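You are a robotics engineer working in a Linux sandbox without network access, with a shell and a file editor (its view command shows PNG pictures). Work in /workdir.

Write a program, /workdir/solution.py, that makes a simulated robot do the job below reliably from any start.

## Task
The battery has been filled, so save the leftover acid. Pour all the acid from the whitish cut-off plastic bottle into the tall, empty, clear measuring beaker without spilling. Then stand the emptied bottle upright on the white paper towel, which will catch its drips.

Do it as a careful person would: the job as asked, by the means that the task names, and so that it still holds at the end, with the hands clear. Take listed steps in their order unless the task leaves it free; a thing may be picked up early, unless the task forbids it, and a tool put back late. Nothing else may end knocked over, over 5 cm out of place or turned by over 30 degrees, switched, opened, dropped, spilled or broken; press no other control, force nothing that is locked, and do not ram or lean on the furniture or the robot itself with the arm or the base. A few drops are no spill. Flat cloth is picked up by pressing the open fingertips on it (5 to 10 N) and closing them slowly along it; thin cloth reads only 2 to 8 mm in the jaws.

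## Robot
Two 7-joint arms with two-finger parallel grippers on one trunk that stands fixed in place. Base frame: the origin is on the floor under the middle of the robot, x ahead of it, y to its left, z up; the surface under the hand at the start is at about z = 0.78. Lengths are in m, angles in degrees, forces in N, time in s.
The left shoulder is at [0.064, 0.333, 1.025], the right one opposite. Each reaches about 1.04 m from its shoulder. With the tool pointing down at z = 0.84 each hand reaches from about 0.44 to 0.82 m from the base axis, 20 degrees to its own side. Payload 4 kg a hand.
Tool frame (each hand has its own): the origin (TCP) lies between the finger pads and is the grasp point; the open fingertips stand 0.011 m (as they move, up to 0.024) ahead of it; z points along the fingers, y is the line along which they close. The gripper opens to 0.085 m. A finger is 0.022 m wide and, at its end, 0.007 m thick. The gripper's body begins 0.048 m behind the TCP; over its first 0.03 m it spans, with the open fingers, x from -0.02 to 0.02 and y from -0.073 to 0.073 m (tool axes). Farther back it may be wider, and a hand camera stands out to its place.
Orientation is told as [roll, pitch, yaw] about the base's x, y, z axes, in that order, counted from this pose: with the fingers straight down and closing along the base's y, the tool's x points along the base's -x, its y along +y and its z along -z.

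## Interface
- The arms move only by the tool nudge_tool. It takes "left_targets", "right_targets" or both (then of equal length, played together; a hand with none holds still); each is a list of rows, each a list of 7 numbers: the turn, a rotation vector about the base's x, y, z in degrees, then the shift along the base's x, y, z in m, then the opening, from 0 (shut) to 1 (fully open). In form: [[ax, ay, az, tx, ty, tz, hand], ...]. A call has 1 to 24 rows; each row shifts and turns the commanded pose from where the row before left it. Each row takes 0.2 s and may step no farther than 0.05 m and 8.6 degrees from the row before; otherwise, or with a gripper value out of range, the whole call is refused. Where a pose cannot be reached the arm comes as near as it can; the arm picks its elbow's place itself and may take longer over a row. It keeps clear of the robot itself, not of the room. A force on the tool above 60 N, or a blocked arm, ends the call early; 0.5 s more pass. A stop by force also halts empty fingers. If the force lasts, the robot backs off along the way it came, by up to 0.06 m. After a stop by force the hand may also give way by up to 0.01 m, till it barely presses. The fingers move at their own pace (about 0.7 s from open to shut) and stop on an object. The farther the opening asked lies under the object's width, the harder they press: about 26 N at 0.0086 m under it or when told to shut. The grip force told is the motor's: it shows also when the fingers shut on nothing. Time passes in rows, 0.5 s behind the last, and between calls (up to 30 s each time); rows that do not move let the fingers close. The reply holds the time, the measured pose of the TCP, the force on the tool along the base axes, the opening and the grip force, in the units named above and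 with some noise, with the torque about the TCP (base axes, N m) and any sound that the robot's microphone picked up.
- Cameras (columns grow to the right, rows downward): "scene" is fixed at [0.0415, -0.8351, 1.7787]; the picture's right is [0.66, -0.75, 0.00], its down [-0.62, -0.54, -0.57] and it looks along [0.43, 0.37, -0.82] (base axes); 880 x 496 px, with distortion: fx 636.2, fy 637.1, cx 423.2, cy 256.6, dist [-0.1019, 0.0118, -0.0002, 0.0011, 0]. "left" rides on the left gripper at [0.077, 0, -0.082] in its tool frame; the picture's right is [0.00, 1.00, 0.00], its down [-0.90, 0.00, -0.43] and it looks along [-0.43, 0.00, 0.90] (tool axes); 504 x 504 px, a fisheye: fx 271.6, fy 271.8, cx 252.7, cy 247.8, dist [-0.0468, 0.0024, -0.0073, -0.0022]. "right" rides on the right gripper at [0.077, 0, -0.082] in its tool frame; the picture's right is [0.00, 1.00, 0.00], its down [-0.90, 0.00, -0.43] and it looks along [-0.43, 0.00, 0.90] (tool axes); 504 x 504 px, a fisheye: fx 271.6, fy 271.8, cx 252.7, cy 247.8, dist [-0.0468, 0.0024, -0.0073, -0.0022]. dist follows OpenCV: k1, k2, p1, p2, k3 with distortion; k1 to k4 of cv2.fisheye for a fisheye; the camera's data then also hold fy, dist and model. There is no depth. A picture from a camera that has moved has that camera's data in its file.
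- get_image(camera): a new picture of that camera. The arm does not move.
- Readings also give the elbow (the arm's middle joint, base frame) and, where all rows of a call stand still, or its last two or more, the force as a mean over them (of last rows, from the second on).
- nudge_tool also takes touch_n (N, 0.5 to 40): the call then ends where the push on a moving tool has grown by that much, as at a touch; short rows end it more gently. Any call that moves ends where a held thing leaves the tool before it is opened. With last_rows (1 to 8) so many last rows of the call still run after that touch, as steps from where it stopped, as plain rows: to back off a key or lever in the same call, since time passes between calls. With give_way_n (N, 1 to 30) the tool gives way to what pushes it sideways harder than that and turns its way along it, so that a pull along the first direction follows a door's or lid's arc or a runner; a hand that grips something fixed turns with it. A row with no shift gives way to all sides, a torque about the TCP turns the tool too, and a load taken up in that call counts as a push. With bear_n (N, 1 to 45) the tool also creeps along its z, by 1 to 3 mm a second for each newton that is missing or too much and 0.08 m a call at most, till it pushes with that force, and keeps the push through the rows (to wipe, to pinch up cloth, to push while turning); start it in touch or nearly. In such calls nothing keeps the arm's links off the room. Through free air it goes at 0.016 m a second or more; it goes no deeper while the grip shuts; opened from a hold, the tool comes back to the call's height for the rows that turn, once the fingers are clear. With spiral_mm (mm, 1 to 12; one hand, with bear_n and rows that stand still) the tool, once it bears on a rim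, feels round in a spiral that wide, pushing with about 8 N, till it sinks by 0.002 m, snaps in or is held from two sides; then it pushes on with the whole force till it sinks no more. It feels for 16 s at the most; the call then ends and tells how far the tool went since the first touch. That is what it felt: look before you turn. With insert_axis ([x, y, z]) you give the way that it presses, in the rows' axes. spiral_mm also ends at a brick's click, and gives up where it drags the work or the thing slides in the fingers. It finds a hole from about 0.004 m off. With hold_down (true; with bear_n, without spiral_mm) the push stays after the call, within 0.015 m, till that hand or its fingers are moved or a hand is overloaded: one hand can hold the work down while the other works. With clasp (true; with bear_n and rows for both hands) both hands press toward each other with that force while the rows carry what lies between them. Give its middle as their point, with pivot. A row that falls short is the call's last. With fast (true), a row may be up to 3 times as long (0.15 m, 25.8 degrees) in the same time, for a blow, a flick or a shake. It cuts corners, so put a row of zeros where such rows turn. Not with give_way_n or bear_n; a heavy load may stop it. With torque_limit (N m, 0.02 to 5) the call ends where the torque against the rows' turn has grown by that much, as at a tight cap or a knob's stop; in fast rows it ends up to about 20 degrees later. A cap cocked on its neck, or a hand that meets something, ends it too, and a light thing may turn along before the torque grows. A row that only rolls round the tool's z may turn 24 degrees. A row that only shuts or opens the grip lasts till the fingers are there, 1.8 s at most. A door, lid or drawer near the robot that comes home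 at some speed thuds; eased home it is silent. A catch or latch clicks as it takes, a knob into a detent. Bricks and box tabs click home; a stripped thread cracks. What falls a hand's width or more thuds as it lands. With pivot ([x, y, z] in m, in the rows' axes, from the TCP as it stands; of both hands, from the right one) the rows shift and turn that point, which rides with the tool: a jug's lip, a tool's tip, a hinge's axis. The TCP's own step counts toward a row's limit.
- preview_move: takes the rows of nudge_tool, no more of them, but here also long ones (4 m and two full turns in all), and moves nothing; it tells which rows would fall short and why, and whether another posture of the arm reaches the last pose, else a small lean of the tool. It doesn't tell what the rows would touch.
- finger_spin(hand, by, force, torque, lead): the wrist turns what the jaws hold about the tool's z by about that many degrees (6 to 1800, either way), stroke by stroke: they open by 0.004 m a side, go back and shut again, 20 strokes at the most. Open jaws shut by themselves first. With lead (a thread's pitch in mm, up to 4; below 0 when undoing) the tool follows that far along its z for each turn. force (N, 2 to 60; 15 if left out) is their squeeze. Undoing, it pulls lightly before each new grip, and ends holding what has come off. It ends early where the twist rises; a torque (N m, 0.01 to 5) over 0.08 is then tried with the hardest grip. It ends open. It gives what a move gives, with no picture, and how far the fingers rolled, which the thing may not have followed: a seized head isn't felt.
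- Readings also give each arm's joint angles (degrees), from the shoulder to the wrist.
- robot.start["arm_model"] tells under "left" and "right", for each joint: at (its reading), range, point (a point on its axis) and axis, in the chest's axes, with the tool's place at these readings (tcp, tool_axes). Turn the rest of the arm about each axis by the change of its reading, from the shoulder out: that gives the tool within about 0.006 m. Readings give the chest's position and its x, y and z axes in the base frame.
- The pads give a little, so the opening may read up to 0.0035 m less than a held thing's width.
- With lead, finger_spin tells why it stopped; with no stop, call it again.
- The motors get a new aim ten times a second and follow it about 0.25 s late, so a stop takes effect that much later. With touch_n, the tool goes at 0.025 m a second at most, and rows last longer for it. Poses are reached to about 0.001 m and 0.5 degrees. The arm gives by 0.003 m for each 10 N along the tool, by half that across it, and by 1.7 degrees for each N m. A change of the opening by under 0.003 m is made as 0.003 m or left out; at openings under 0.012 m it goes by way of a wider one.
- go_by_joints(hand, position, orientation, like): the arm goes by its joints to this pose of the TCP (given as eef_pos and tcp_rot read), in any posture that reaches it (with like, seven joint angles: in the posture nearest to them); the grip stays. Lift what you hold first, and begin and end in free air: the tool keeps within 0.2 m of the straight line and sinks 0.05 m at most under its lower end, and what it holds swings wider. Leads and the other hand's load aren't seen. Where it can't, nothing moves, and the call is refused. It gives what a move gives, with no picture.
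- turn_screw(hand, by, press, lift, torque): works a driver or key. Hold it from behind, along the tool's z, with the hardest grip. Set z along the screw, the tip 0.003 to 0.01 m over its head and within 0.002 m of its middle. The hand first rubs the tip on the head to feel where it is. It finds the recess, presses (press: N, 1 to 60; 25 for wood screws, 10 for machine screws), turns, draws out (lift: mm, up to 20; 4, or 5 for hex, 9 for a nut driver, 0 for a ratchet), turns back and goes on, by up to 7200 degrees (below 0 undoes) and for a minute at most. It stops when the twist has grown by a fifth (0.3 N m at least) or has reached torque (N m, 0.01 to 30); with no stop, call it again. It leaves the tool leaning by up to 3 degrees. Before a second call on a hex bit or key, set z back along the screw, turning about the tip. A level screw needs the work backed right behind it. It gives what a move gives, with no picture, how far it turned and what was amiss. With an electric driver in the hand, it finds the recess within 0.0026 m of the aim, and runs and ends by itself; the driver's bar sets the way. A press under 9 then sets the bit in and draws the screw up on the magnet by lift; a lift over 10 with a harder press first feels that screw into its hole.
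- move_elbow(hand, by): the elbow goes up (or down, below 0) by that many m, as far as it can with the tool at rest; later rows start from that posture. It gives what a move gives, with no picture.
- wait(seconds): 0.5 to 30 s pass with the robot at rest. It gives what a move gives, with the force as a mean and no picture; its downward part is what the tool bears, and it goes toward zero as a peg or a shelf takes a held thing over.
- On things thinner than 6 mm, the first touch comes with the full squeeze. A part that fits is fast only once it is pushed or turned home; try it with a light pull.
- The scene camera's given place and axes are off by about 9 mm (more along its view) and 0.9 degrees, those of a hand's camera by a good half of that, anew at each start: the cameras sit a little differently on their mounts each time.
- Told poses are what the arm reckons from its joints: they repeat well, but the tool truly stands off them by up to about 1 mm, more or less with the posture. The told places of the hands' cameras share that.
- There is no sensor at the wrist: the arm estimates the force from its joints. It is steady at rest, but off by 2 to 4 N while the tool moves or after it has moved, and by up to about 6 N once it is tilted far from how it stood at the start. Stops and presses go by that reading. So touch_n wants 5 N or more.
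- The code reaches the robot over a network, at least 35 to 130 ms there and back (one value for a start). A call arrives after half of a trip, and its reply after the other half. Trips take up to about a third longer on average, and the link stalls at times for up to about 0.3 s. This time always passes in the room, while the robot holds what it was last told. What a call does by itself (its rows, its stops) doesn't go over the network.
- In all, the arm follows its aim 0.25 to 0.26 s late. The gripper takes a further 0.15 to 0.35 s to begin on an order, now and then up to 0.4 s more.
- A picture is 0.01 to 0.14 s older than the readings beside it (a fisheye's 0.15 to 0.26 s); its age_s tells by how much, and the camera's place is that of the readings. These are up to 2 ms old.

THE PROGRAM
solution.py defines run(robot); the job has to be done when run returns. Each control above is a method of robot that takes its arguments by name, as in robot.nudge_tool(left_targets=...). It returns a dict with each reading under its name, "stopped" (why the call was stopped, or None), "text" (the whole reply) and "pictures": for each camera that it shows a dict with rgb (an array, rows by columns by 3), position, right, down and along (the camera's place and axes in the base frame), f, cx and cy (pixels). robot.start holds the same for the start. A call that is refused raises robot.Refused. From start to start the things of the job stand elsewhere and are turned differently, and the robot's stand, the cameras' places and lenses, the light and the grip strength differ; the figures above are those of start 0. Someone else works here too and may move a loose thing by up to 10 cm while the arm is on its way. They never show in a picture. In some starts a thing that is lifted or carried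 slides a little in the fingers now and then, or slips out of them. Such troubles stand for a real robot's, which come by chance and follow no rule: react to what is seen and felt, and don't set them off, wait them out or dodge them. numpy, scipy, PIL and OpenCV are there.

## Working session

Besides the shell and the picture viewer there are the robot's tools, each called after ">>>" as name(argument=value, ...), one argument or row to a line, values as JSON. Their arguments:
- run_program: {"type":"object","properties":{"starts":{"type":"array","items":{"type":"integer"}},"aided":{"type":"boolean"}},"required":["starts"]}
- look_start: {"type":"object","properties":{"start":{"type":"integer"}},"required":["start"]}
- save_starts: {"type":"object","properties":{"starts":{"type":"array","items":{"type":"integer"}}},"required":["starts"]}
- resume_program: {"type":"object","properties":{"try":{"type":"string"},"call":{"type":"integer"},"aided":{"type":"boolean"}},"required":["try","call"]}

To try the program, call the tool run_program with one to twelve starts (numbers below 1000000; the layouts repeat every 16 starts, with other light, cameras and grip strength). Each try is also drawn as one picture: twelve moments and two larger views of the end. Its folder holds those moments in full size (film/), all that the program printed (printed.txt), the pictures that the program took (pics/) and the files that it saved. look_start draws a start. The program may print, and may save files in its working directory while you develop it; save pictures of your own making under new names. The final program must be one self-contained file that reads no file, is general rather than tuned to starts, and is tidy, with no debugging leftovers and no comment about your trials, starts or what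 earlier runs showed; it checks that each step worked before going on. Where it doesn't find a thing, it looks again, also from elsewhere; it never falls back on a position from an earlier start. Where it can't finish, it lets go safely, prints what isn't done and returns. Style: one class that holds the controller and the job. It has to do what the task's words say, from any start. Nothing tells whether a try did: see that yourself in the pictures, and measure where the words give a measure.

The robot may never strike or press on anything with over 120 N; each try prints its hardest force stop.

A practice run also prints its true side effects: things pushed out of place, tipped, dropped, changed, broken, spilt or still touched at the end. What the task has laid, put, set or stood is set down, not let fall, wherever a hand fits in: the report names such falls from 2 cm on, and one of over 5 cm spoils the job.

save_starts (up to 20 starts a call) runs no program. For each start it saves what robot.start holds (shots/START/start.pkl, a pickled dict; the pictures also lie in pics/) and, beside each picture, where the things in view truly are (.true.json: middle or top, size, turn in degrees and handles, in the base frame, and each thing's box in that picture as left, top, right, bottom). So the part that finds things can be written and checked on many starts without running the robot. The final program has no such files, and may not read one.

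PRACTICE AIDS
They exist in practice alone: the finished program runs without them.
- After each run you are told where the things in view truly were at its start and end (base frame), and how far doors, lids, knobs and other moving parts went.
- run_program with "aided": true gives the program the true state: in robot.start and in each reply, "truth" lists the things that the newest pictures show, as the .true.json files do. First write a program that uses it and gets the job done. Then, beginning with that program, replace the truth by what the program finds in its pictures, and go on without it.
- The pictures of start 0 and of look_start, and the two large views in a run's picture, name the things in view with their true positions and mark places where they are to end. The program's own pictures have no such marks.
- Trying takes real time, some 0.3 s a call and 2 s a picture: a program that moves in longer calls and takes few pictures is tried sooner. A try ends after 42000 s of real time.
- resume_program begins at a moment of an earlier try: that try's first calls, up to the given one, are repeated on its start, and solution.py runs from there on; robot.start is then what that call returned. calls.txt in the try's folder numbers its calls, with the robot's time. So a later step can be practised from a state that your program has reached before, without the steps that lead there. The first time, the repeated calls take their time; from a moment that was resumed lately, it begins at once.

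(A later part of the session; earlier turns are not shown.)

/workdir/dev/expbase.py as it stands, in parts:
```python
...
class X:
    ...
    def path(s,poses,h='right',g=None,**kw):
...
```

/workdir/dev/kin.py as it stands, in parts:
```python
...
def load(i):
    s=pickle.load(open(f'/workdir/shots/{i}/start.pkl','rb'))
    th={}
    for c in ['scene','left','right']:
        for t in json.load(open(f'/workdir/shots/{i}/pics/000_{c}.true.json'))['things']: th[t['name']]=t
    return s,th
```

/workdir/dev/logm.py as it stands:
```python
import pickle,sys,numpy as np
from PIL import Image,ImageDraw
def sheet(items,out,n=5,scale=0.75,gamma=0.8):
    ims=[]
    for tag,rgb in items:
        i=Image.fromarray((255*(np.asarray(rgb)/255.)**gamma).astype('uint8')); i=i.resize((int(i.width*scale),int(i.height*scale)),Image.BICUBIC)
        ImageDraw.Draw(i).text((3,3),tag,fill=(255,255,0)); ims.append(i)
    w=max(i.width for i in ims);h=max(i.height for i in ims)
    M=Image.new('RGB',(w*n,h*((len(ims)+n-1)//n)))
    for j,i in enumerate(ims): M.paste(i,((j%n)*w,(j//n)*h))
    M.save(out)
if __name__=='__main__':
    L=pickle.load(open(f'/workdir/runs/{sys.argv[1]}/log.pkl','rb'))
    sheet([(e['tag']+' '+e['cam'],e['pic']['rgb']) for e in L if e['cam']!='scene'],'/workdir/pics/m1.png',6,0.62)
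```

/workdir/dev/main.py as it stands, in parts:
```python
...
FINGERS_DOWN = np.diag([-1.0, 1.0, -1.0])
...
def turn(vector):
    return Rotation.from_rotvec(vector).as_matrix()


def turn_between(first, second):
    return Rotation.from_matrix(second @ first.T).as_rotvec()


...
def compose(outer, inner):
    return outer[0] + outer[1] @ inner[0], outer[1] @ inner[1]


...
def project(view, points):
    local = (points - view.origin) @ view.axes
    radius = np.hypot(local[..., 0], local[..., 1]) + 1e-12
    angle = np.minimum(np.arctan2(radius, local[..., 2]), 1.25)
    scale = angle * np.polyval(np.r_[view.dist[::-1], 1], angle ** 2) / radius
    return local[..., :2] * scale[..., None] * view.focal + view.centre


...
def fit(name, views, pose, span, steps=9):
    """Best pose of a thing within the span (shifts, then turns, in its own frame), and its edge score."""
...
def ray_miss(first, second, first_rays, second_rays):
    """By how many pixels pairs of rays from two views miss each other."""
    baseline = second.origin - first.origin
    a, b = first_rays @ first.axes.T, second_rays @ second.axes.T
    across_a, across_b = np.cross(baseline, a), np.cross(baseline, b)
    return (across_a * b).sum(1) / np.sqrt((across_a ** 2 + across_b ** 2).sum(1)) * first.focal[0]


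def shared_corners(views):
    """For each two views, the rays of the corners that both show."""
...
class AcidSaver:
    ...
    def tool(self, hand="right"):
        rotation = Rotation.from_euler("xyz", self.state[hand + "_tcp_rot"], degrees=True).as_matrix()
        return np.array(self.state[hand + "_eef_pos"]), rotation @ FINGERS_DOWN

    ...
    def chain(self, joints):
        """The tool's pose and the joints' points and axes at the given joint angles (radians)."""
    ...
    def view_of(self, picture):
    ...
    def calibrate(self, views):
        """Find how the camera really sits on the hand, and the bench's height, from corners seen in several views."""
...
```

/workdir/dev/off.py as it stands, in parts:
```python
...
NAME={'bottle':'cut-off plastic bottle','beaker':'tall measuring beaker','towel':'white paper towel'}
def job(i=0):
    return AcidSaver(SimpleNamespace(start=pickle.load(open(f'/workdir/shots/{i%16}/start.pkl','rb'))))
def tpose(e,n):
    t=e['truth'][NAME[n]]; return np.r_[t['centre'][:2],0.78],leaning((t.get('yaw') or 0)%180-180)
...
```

View /workdir/pics/m1.png

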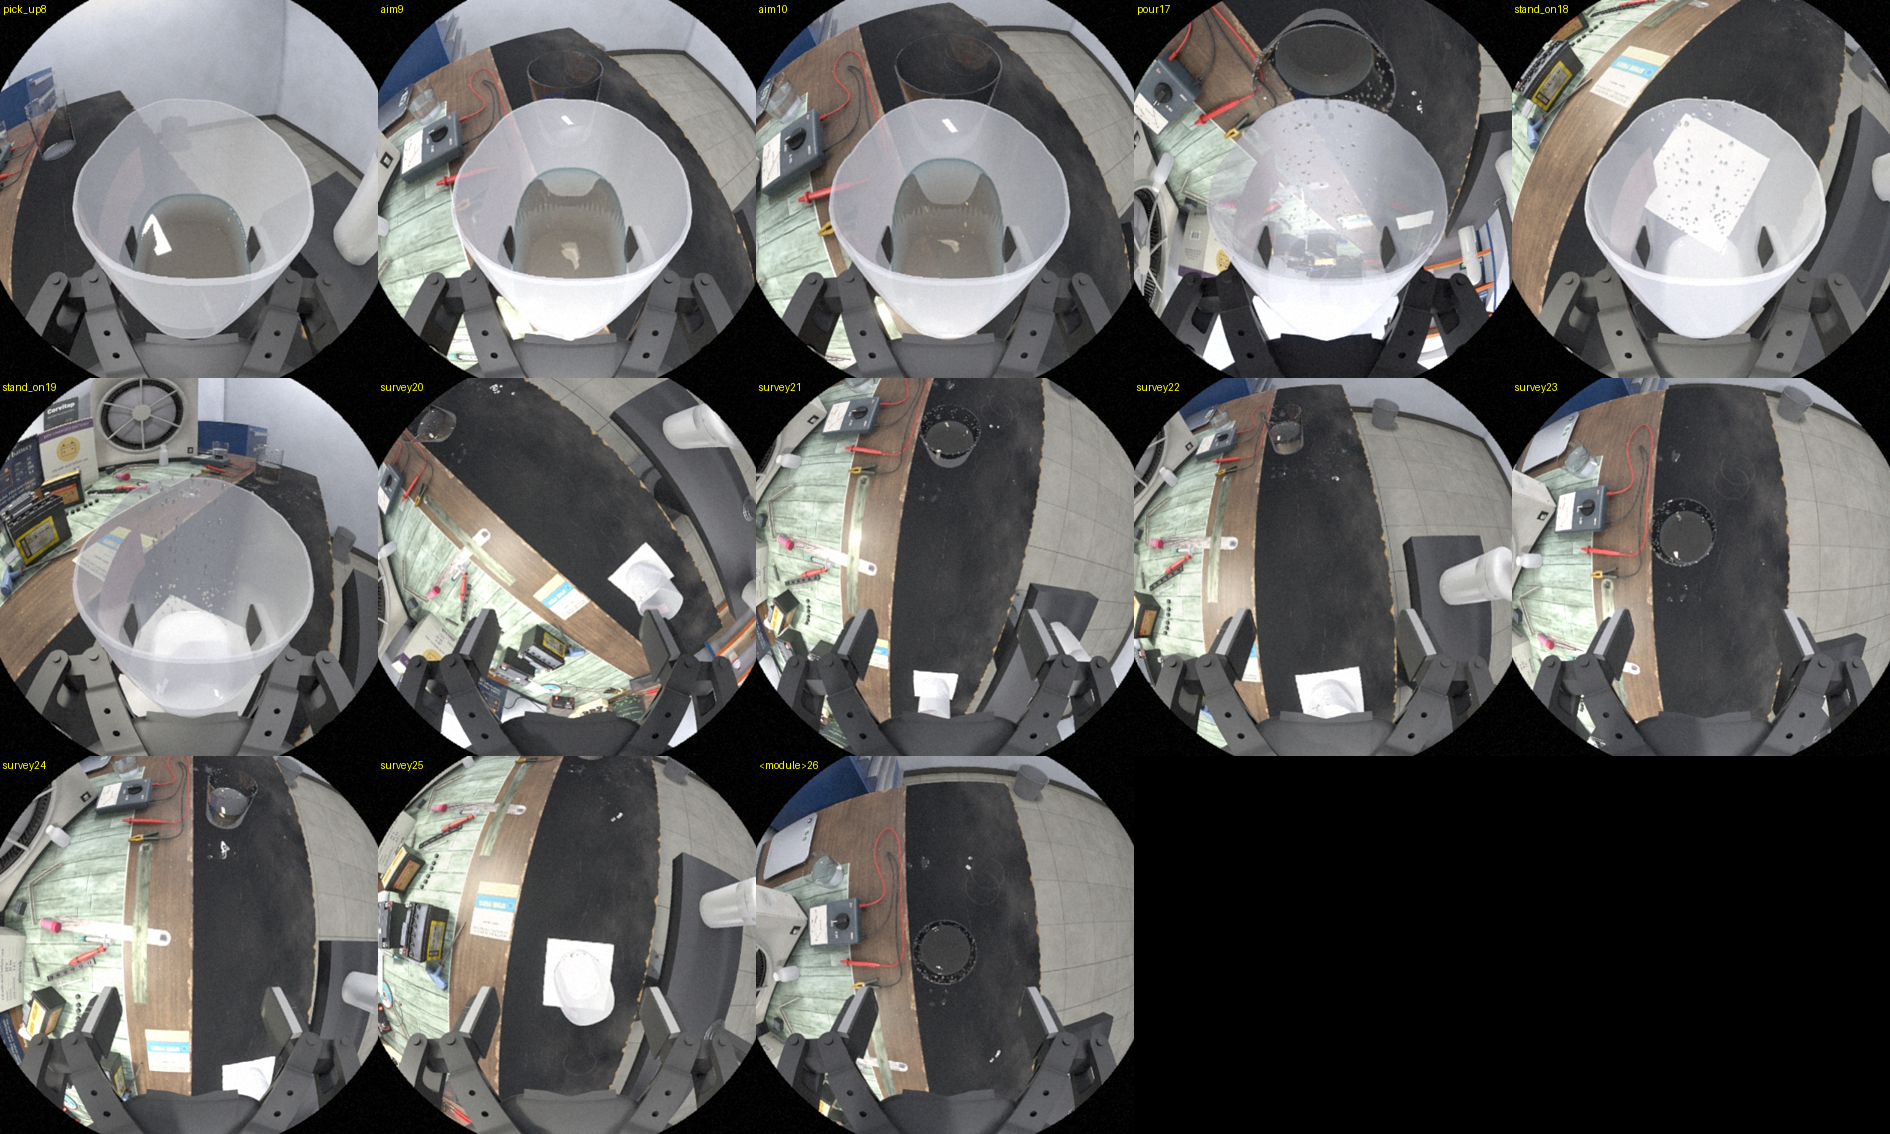

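```bash
cd /workdir; python3 - <<'EOF'
import pickle,sys
sys.path.insert(0,'dev')
from logm import sheet
L=pickle.load(open('runs/007_start9/log.pkl','rb'))
sheet([(e['tag'],e['pic']['rgb']) for e in L[0:4]+L[12:17]+L[22:26]+L[35:41]],'pics/m1.png',5,0.75)
EOF
```

```text
(no output)
```

View /workdir/pics/m1.png

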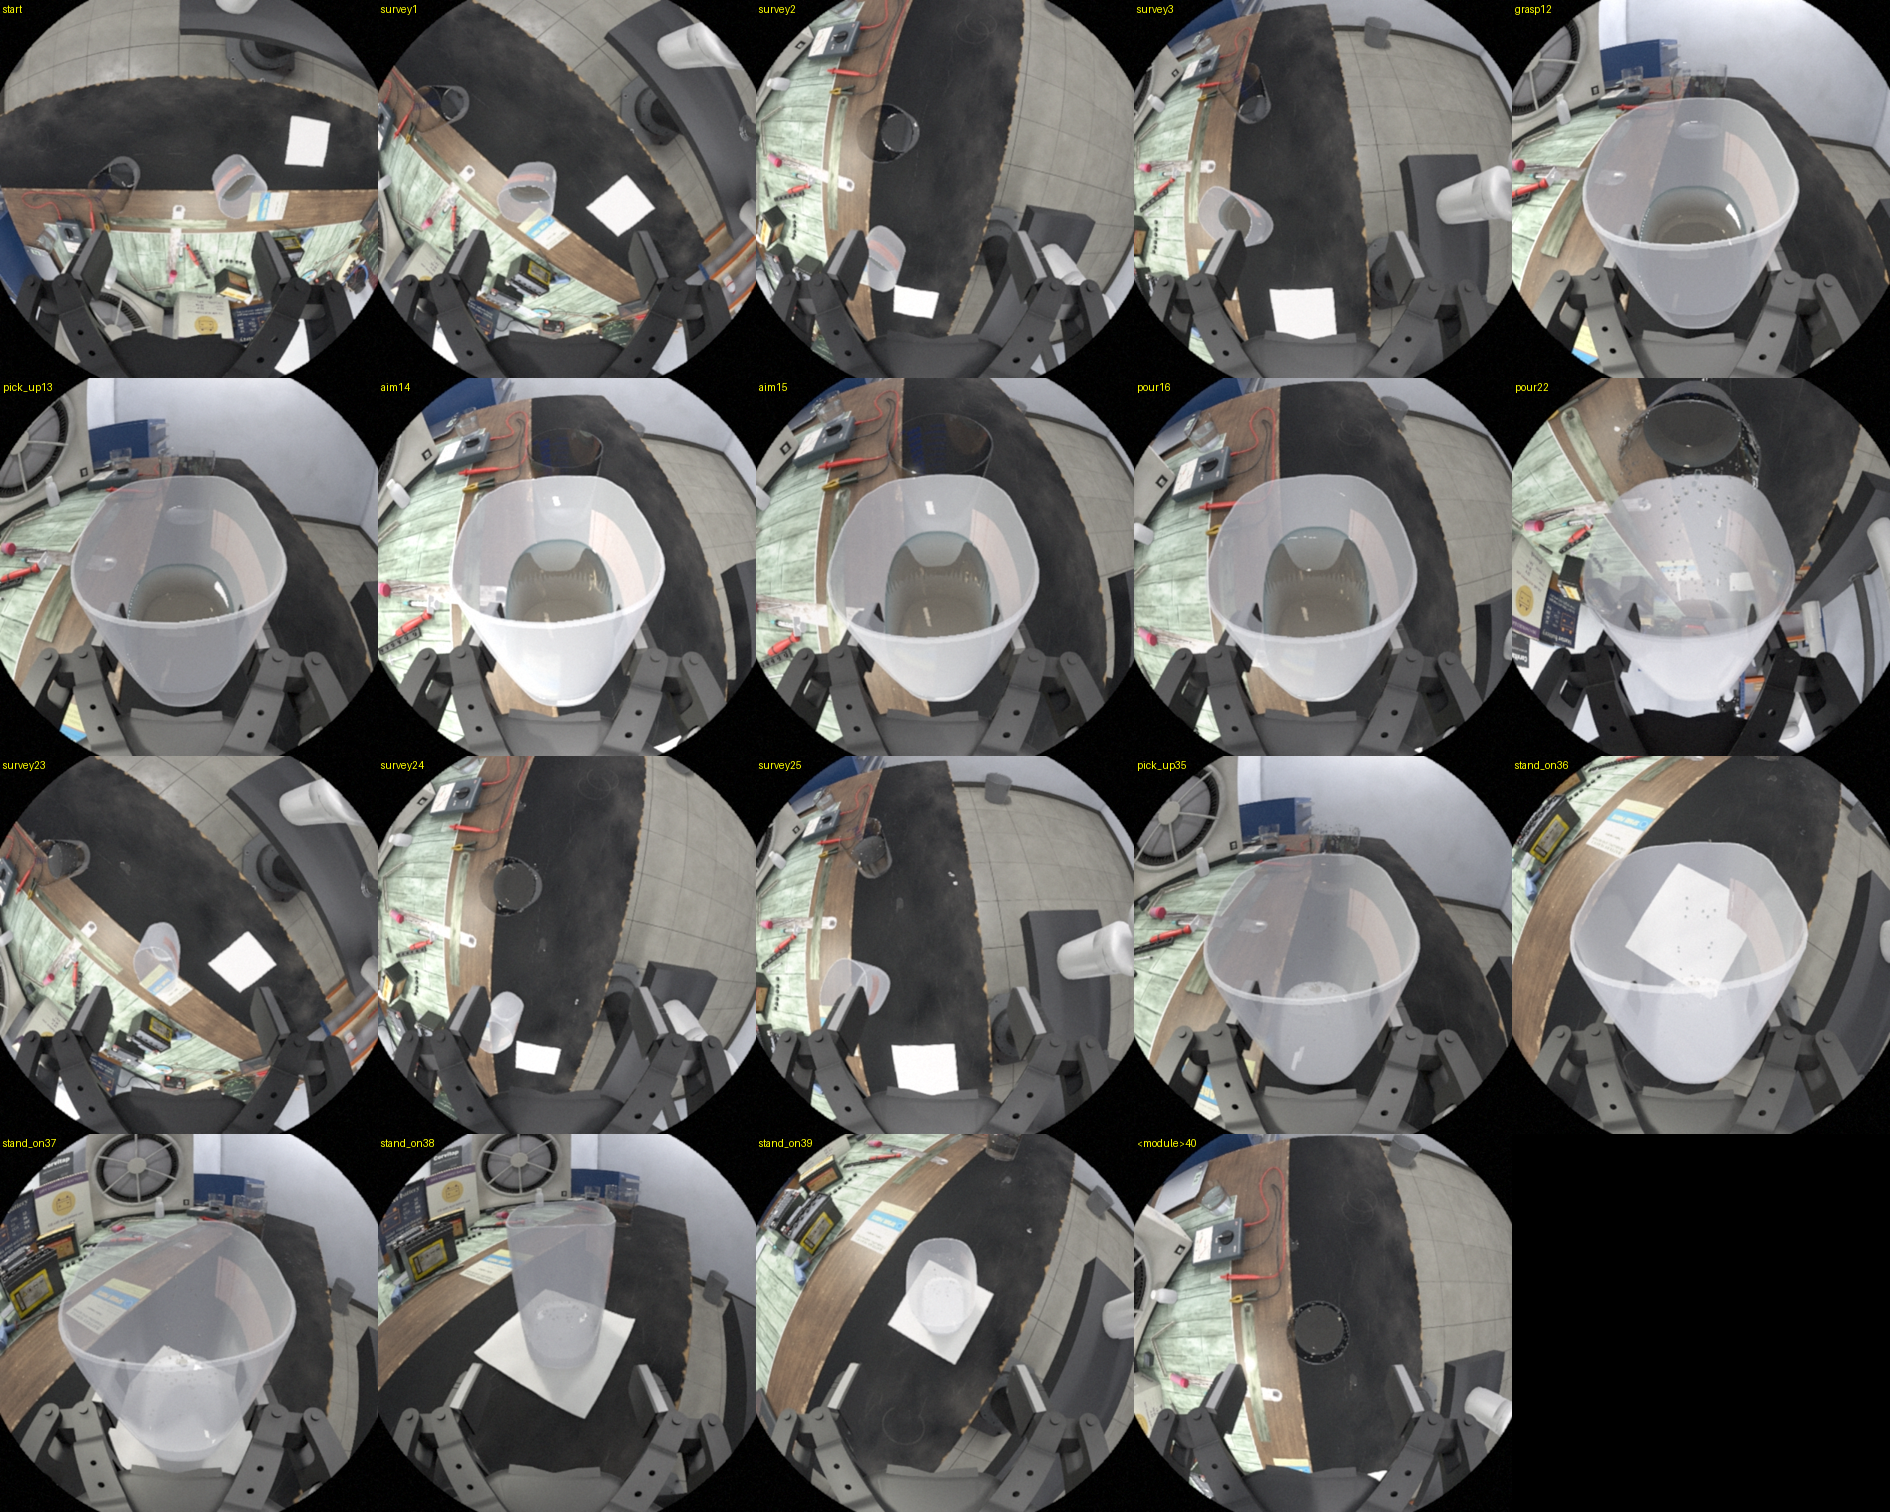

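```bash
cd /workdir/dev; cat > t2.py <<'EOF'
from off import *
def loadlog(run): return [e for e in pickle.load(open(f'/workdir/runs/{run}/log.pkl','rb')) if e['cam']=='right']
def free(e): return e['state']['right_grip_width']>0.08
def errs(j,L):
    out=[]
    for e in L:
        if not free(e): continue
        v=j.view_of(e['pic'])
        for n in NAME:
            tp=tpose(e,n); tp=(np.r_[tp[0][:2],j.bench],tp[1])
            p,s=fit(n,[v],tp,(0.01,0.01,0,0,0,4*(n!='beaker')))
            if s>{'bottle':.55,'towel':.7,'beaker':.42}[n]: out.append((p[0]-tp[0])[:2])
    out=np.array(out)*1e3; return 'n%d mean %s rms %.1f max %.1f'%(len(out),np.round(out.mean(0),1),np.sqrt((out**2).sum(1).mean()),np.linalg.norm(out,axis=1).max())
if __name__=='__main__':
  for run in ['005_start7','005_start13','007_start0','007_start9']:
    L=loadlog(run); F=[e for e in L if free(e)]
    for name,S in (('first4',F[:4]),('first7',F[:7]),('all',F)):
        j=job(); j.calibrate([j.view_of(e['pic']) for e in S])
        print(run,name,np.round(j.mount[0]*1e3,1),np.round(np.degrees(turn_between(np.eye(3),j.mount[1])),2),round(j.bench,4),errs(j,L[:12]))
EOF
python3 t2.py
```

```text
005_start7 first4 [-0.1  3.2 11.5] [-0.42  0.28  0.23] 0.7797 n23 mean [-0.3  1. ] rms 1.6 max 2.7
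005_start7 first7 [-0.4  2.9 11.3] [-0.44  0.31  0.21] 0.7798 n23 mean [-0.2  0.9] rms 1.4 max 2.3
005_start7 all [-0.4  2.6 11.5] [-0.44  0.31  0.17] 0.7796 n23 mean [-0.2  0.6] rms 1.1 max 2.2
005_start13 first4 [-3.9  2.4  1.2] [ 0.08  0.23 -0.31] 0.779 n16 mean [-1.2  0.6] rms 1.8 max 3.4
005_start13 first7 [-3.9  2.6  1.4] [ 0.08  0.22 -0.29] 0.7798 n16 mean [-1.   0.8] rms 1.5 max 2.1
005_start13 all [-4.4  2.6  1.4] [ 0.06  0.23 -0.29] 0.7799 n16 mean [-0.7  0.8] rms 1.3 max 1.7
007_start0 first4 [ 2.  -4.4  8.3] [ 0.08 -0.49 -0.32] 0.7796 n16 mean [-1.7 -0.6] rms 3.1 max 5.4
007_start0 first7 [ 2.5 -3.2  4.8] [ 0.08 -0.5  -0.33] 0.7799 n16 mean [-1.8  0.2] rms 2.3 max 3.2
007_start0 all [ 1.7 -3.1  5.3] [ 0.09 -0.46 -0.29] 0.7806 n16 mean [-1.5  0.3] rms 2.1 max 3.1
007_start9 first4 [ 6.7 -0.2 -0.2] [ 0.3   0.28 -0.62] 0.7804 n22 mean [-3.5 -1.6] rms 4.9 max 7.6
007_start9 first7 [ 6.8 -1.6  3.6] [ 0.12  0.14 -0.23] 0.7797 n23 mean [-2.7 -2. ] rms 3.8 max 5.8
007_start9 all [ 6.6 -2.5  3.3] [-0.1   0.06 -0.25] 0.7801 n23 mean [-2.2 -1.5] rms 3.2 max 5.6
```

```bash
cd /workdir/dev; cat > t3.py <<'EOF'
from t2 import *
def pix(v,r): 
    w=SimpleNamespace(**{**vars(v),'origin':np.zeros(3),'axes':np.eye(3)}); return project(w,r)
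def unp(px,f,c,k):
    K=np.array([[f[0],0,c[0]],[0,f[1],c[1]],[0,0,1]]); x=cv2.fisheye.undistortPoints(px.reshape(-1,1,2),K,k).reshape(-1,2); d=np.c_[x,np.ones(len(x))]; return d/np.linalg.norm(d,axis=1)[:,None]
for run in ['005_start7','005_start13','007_start0','007_start9']:
    L=loadlog(run); F=[e for e in L if free(e)]; j=job(); V=[j.view_of(e['pic']) for e in F]; P=[p for p in shared_corners(V) if len(p[2])]
    PX=[(a,b,pix(a,ra),pix(b,rb)) for a,b,ra,rb in P]; v0=V[0]; print(run,v0.focal,v0.centre,v0.dist,[ (e['pic']['f'],e['pic']['cx']) for e in F[:1]])
    for mode in ('plain','intr','views'):
        n={'plain':6,'intr':10,'views':6+3*len(V)}[mode]
        sp=np.r_[.004,.004,.008,.008,.008,.008,[0.01,2,2,0.01] if mode=='intr' else [0.002]*(n-6)]
        def res(x):
            y=x*sp; m=(y[:3],turn(y[3:6]))
            for i,v in enumerate(V):
                v.origin,v.axes=compose(v.told,m)
                if mode=='views': v.axes=turn(y[6+3*i:9+3*i])@v.axes
            if mode=='intr':
                f,c,k=v0.focal*(1+y[6]),v0.centre+y[7:9],v0.dist+[y[9],0,0,0]
                return np.concatenate([ray_miss(a,b,unp(pa,f,c,k),unp(pb,f,c,k)) for a,b,pa,pb in PX]+[.3*x])
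            return np.concatenate([ray_miss(*p) for p in P]+[.3*x])
        x=np.zeros(n)
        for t in (2,.7,.3): x=least_squares(res,x,loss='cauchy',f_scale=t).x
        y=x*sp; print('  ',mode,np.round(y[:3]*1e3,1),np.round(np.degrees(y[3:6]),2),np.round(y[6:],4) if mode=='intr' else np.round(np.degrees(y[6:]).std(),3) if mode=='views' else '','med %.3f'%np.median(np.abs(res(x)[:-n])))
    j.calibrate(V)
    if run[:3]=='007':
      for e in L[:12]:
        if not free(e): continue
        v=j.view_of(e['pic']); o=[]
        for n in NAME:
            tp=tpose(e,n); p,s=fit(n,[v],tp,(0.01,0.01,0,0,0,4*(n!='beaker'))); o.append('%s %.2f %s'%(n[:3],s,np.round((p[0]-tp[0])[:2]*1e3,1)))
        print('      ',e['tag'],o)
EOF
python3 t3.py
```

```text
005_start7 [271.6 271.8] [252.7 247.8] [-0.0468  0.0024 -0.0073 -0.0022] [(271.6, 252.7)]
   plain [-0.4  2.6 11.5] [-0.44  0.31  0.17]  med 0.339
   intr [-0.3  2.7 10.9] [-0.5   0.51  0.18] [ 0.0014  0.9168  0.2737 -0.0007] med 0.337
   views [-0.4  2.5 11.5] [-0.41  0.3   0.1 ] 0.062 med 0.298
005_start13 [271.6 271.8] [252.7 247.8] [-0.0468  0.0024 -0.0073 -0.0022] [(271.6, 252.7)]
   plain [-4.4  2.6  1.4] [ 0.06  0.23 -0.29]  med 0.253
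   intr [-4.4  2.7  0.8] [-0.09  0.25 -0.31] [ 0.0013  0.0459  0.6731 -0.0005] med 0.252
   views [-4.5  2.5  2.5] [ 0.09  0.19 -0.3 ] 0.033 med 0.241
007_start0 [271.6 271.8] [252.7 247.8] [-0.0468  0.0024 -0.0073 -0.0022] [(271.6, 252.7)]
   plain [ 1.7 -3.1  5.3] [ 0.09 -0.46 -0.29]  med 0.341
   intr [ 1.7 -2.8  6.3] [-0.01 -0.41 -0.3 ] [-0.0022  0.1886  0.5826  0.0011] med 0.340
   views [ 1.1 -2.4  6.5] [ 0.18 -0.43 -0.26] 0.114 med 0.267
       start ['bot 0.85 [-0.4  1.8]', 'bea 0.53 [-1.5  1. ]', 'tow 0.92 [-0.6  0.2]']
       survey1 ['bot 0.89 [-1.2  0.8]', 'bea 0.45 [-1.9  0.9]', 'tow 0.90 [-1.4 -0.6]']
       survey2 ['bot 0.81 [-1.3  0.6]', 'bea 0.69 [-1.2  0.6]', 'tow 0.89 [ 0.5 -2.2]']
       survey3 ['bot 0.82 [-2.2 -0.7]', 'bea 0.45 [-2.4 -0.3]', 'tow 0.90 [-1.6 -1.1]']
       approach4 ['bot 0.85 [-1.5  0.7]', 'bea 0.48 [-2.6 -0.9]', 'tow 0.17 [-0.9 -1.5]']
       approach5 ['bot 0.71 [-1.9  1.1]', 'bea 0.35 [-0.4 -1.9]', 'tow 0.00 [15.7 14.8]']
       approach6 ['bot 0.68 [-2.2  1.2]', 'bea 0.36 [-0.7 -1.1]', 'tow 0.00 [15.7 14.8]']
007_start9 [271.6 271.8] [252.7 247.8] [-0.0468  0.0024 -0.0073 -0.0022] [(271.6, 252.7)]
   plain [ 6.6 -2.5  3.3] [-0.1   0.06 -0.25]  med 0.471
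   intr [ 6.4 -2.6  6.9] [ 0.02  0.48 -0.31] [-0.0059  1.4731 -0.5578 -0.0016] med 0.453
   views [ 5.6 -3.1  6. ] [-0.47  0.22 -0.11] 0.259 med 0.248
       start ['bot 0.68 [-0.7 -1.5]', 'bea 0.50 [-1.9 -2.8]', 'tow 0.93 [-2.7 -5. ]']
       survey1 ['bot 0.62 [-1.4  0.1]', 'bea 0.53 [-3.1 -0.1]', 'tow 0.91 [-2.  -2.2]']
       survey2 ['bot 0.68 [-2.3  1.1]', 'bea 0.65 [-3.  -0.1]', 'tow 0.87 [-2.3  0.3]']
       survey3 ['bot 0.72 [-2.3  0.5]', 'bea 0.47 [-3.1 -0.6]', 'tow 0.93 [-3.3 -2. ]']
       approach4 ['bot 0.85 [-2.6 -1.8]', 'bea 0.48 [-2.3 -0.2]', 'tow 0.90 [-3.  -3.1]']
       approach5 ['bot 0.69 [-2.7 -1.5]', 'bea 0.24 [-3.  -0.8]', 'tow 0.90 [-4.2 -2.2]']
       turn_bot8 ['bot 0.72 [-1.8 -1.6]', 'bea 0.15 [-2.1 -0.9]', 'tow 0.84 [-0.8 -3.8]']
       approach9 ['bot 0.82 [-1.6 -1. ]', 'bea 0.46 [-0.9 -3.7]', 'tow 0.56 [-1.1 -2.5]']
       approach10 ['bot 0.65 [-1.2 -2.5]', 'bea 0.18 [ -0.4 -16.2]', 'tow 0.04 [12.1 -2.9]']
       approach11 ['bot 0.56 [-0.8 -0.5]', 'bea 0.15 [  5.  -14.4]', 'tow 0.00 [15.7 14.8]']
```

```bash
cd /workdir/dev; cat > t4.py <<'EOF'
from t2 import *
for run in ['007_start0','007_start9']:
    L=loadlog(run); F=[e for e in L if free(e)]; j=job(int(run[9:])); V=[j.view_of(e['pic']) for e in F]; P=[p for p in shared_corners(V) if len(p[2])]
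    for v,e in zip(V,F):
        t,pts,ax=j.chain(np.radians(e['state']['right_joint angles'])); v.Jw=ax.T; v.Jp=np.cross(ax,v.told[0]-pts).T
    for mode in ('joints','views'):
        n={'joints':13,'views':6+3*len(V)}[mode]
        sp=np.r_[.004,.004,.008,.008,.008,.008,[0.002]*(n-6)]
        def res(x):
            y=x*sp; m=(y[:3],turn(y[3:6]))
            for i,v in enumerate(V):
                v.origin,v.axes=compose(v.told,m)
                if mode=='views': v.axes=turn(y[6+3*i:9+3*i])@v.axes
                else: v.axes=turn(v.Jw@y[6:])@v.axes; v.origin=v.origin+v.Jp@y[6:]
            return np.concatenate([ray_miss(*p) for p in P]+[.3*x])
        x=np.zeros(n)
        for t in (2,.7,.3): x=least_squares(res,x,loss='cauchy',f_scale=t).x
        y=x*sp; print(run,mode,np.round(y[:3]*1e3,1),np.round(np.degrees(y[3:6]),2),'med %.3f'%np.median(np.abs(res(x)[:-n])))
        if mode=='joints': print('   ',np.round(np.degrees(y[6:]),2))
        else:
            for i,e in enumerate(F): print('   %10s'%e['tag'],np.round(np.degrees(y[6+3*i:9+3*i]),2),sum(len(p[2]) for p in P if V[i] is p[0] or V[i] is p[1]),e['pic']['age_s'],np.round(e['state']['right_joint angles']),np.round((e['pic']['position']-compose((np.array(e['state']['right_eef_pos']),Rotation.from_euler('xyz',e['state']['right_tcp_rot'],degrees=True).as_matrix()@FINGERS_DOWN),(np.array([.077,0,-.082]),np.eye(3)))[0])*1e3,1))
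EOF
python3 t4.py
```

```text
007_start0 joints [ 0.9 -2.5  5.4] [ 0.05 -0.4  -0.24] med 0.301
    [-0.    0.18 -0.02 -0.06  0.06  0.05  0.04]
007_start0 views [ 1.1 -2.4  6.5] [ 0.18 -0.43 -0.26] med 0.267
        start [-0.06 -0.02  0.06] 1255 0.251 [   0.    8.   30.   80.   -4.   94. -151.] [ 0.3 -0.6 -0.2]
      survey1 [-0.03 -0.01  0.01] 1024 0.249 [  -3.    3.    2.   89.   -0.   87. -130.] [ 0.3 -0.2 -0.2]
      survey2 [0.08 0.12 0.04] 908 0.243 [-19.  10.   8.  86.   7.  78. -54.] [ 0.6  0.  -0.1]
      survey3 [-0.02 -0.04  0.04] 892 0.234 [  41.   16.   10.   98.   28.   90. -131.] [ 0.3 -0.3 -0.2]
    approach4 [-0.04 -0.06  0.1 ] 506 0.248 [  36.   22.   15.  108.   22.   82. -144.] [ 0.4 -0.2  0. ]
    approach5 [-0.14 -0.25 -0.  ] 199 0.232 [  45.   63.   16.   88.   22.   97. -155.] [ 0.6 -0.4 -0.3]
    approach6 [-0.14 -0.3  -0.06] 154 0.224 [  43.   64.   16.   95.   22.   88. -158.] [ 0.3 -0.4 -0. ]
     survey20 [-0.01  0.03 -0.02] 1072 0.242 [  -1.    4.    5.   89.   -0.   87. -129.] [ 0.3 -0.4 -0.2]
     survey21 [ 0.04  0.1  -0.01] 932 0.229 [-21.  10.   6.  86.   7.  78. -55.] [ 0.5  0.2 -0.2]
     survey22 [-0.02 -0.03  0.01] 825 0.23 [  41.   16.   10.   98.   28.   90. -132.] [ 0.7 -0.3  0. ]
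     survey23 [ 0.08  0.12 -0.09] 688 0.253 [ -8.  16.  28.  92.  14.  61. -62.] [0.5 0.3 0.1]
     survey24 [-0. -0.  0.] 1194 0.231 [ 20.  22.  22.  83.  18.  77. -93.] [ 0.3 -0.1 -0.6]
     survey25 [-0.02  0.    0.05] 529 0.25 [  51.   19.   10.   86.   18.   88. -124.] [ 0.8 -0.2 -0.3]
   <module>26 [-0.02  0.13  0.48] 418 0.252 [-12.  25.  33.  77.   7.  67. -56.] [ 0.7  0.1 -0.6]
007_start9 joints [ 5.4 -4.6  5.1] [-0.17  0.27  0.16] med 0.291
    [-0.08 -0.33 -0.59  0.09  0.14 -0.17  0.03]
007_start9 views [ 5.6 -3.1  6. ] [-0.47  0.22 -0.11] med 0.248
        start [ 0.42  0.45 -0.11] 1537 0.259 [  38.   16.   77.   79.  -16.   96. -143.] [-0.2 -0.7 -0.3]
      survey1 [-0.15  0.11  0.01] 1422 0.245 [  -1.    4.    4.   89.   -0.   87. -130.] [0.2 0.2 0.1]
      survey2 [-0.42 -0.31  0.01] 729 0.231 [-17.  10.  10.  86.   6.  78. -54.] [ 0.6  0.2 -0.3]
      survey3 [ 0.06 -0.2  -0.01] 1374 0.257 [  42.   15.   11.   98.   28.   90. -131.] [ 0.3 -0.2 -0.3]
    approach4 [ 0.09 -0.79  0.06] 1324 0.232 [  3.  24.   5.  89.  -2.  68. -37.] [ 0.1  0.2 -0.3]
    approach5 [ 0.07 -0.82  0.06] 959 0.251 [  2.  26.   5.  95.  -3.  59. -36.] [ 0.3  0.7 -0.1]
    turn_bot8 [-0.08 -0.23  0.02] 1432 0.234 [ 12.  24.  19.  90.  -8.  68. -77.] [ 0.2 -0.  -0.2]
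    approach9 [ 0.23 -0.1  -0.03] 1687 0.231 [  47.   34.   27.   89.   24.   74. -117.] [ 0.2 -0.2 -0.1]
   approach10 [ 0.48  0.2  -0.15] 716 0.234 [  60.   69.   31.   76.   30.   87. -135.] [ 0.6 -0.2  0.1]
   approach11 [ 0.51  0.24 -0.28] 738 0.256 [  57.   72.   32.   79.   30.   82. -136.] [ 0.9 -0.  -0.2]
     survey23 [-0.1   0.07  0.03] 1438 0.244 [  -0.    4.    5.   89.   -0.   88. -130.] [ 0.2 -0.2 -0.5]
     survey24 [-0.42 -0.3   0.03] 743 0.257 [-20.  10.   6.  86.   7.  78. -54.] [ 0.5  0.1 -0.1]
     survey25 [ 0.07 -0.19  0.09] 1511 0.23 [  42.   16.   11.   98.   27.   90. -131.] [ 1.  -0.3 -0.3]
   approach26 [ 0.08  0.15 -0.02] 2042 0.247 [  14.   24.   17.   89.   -7.   68. -120.] [ 0.4 -0.1 -0.1]
   approach27 [0.06 0.15 0.03] 1575 0.233 [  13.   28.   16.   94.   -9.   60. -117.] [ 0.4  0.1 -0.3]
   turn_bot30 [-0.1  -0.26 -0.01] 1565 0.232 [  8.  24.   7.  89.  -3.  67. -85.] [0.7 0.2 0. ]
   approach31 [ 0.21 -0.22 -0.02] 1574 0.232 [  42.   35.   15.   84.   28.   80. -121.] [ 0.4  0.1 -0.5]
   approach32 [ 0.4   0.06 -0.1 ] 816 0.248 [  56.   69.   20.   70.   36.   95. -139.] [ 0.6  0.1 -0.1]
   approach33 [ 0.48  0.1  -0.14] 591 0.23 [  53.   71.   21.   73.   36.   90. -141.] [ 0.5 -0.2 -0.5]
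   stand_on38 [ 0.55  0.12 -0.19] 355 0.249 [  79.   68.   14.   80.   38.   91. -148.] [ 0.8 -0.1  0.1]
   stand_on39 [ 0.31 -0.19 -0.02] 566 0.249 [  65.   30.    6.   88.   27.   82. -128.] [0.3 0.1 0.1]
   <module>40 [-0.12 -0.1  -0.17] 712 0.244 [  2.  25.  27.  75.  13.  75. -75.] [ 0.5 -0.2  0. ]
```

```bash
cd /workdir/dev; cat > t5.py <<'EOF'
from t2 import *
from PIL import Image
ims=[]
for run in ['005_start7','005_start13','007_start0']:
    L=loadlog(run); F=[e for e in L if free(e)]; j=job(); j.calibrate([j.view_of(e['pic']) for e in F])
    for e in (F[1],F[3]):
        j.state=e['state']; v=j.view_of(e['pic']); p,R=j.tool(); S=4.2; x0,y0=322,275
        im=cv2.warpAffine((255*(v.rgb/255.)**.6).astype('uint8') if hasattr(v,'rgb') else (255*(e['pic']['rgb']/255.)**.6).astype('uint8'),np.array([[S,0,-x0*S],[0,S,-y0*S]]),(620,760),flags=cv2.INTER_CUBIC)
        w=e['state']['right_grip_width']/2
        for a,b in [((-.011,w,.011),(.011,w,.011)),((.011,w,.011),(.011,w,-.027)),((-.011,w,.011),(-.011,w,-.027)),((.011,w+.007,.011),(.011,w+.007,-.027)),((.011,w,.011),(.011,w+.007,.011))]:
            for q in (project(v,p+np.linspace(a,b,6)@R.T)-[x0,y0])*S: cv2.circle(im,(int(q[0]),int(q[1])),2,(255,0,0),-1)
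        ims.append(im)
Image.fromarray(np.vstack([np.hstack(ims[0::2]),np.hstack(ims[1::2])])).save('/workdir/pics/o1.png')
EOF
python3 t5.py
```

```text
(no output)
```

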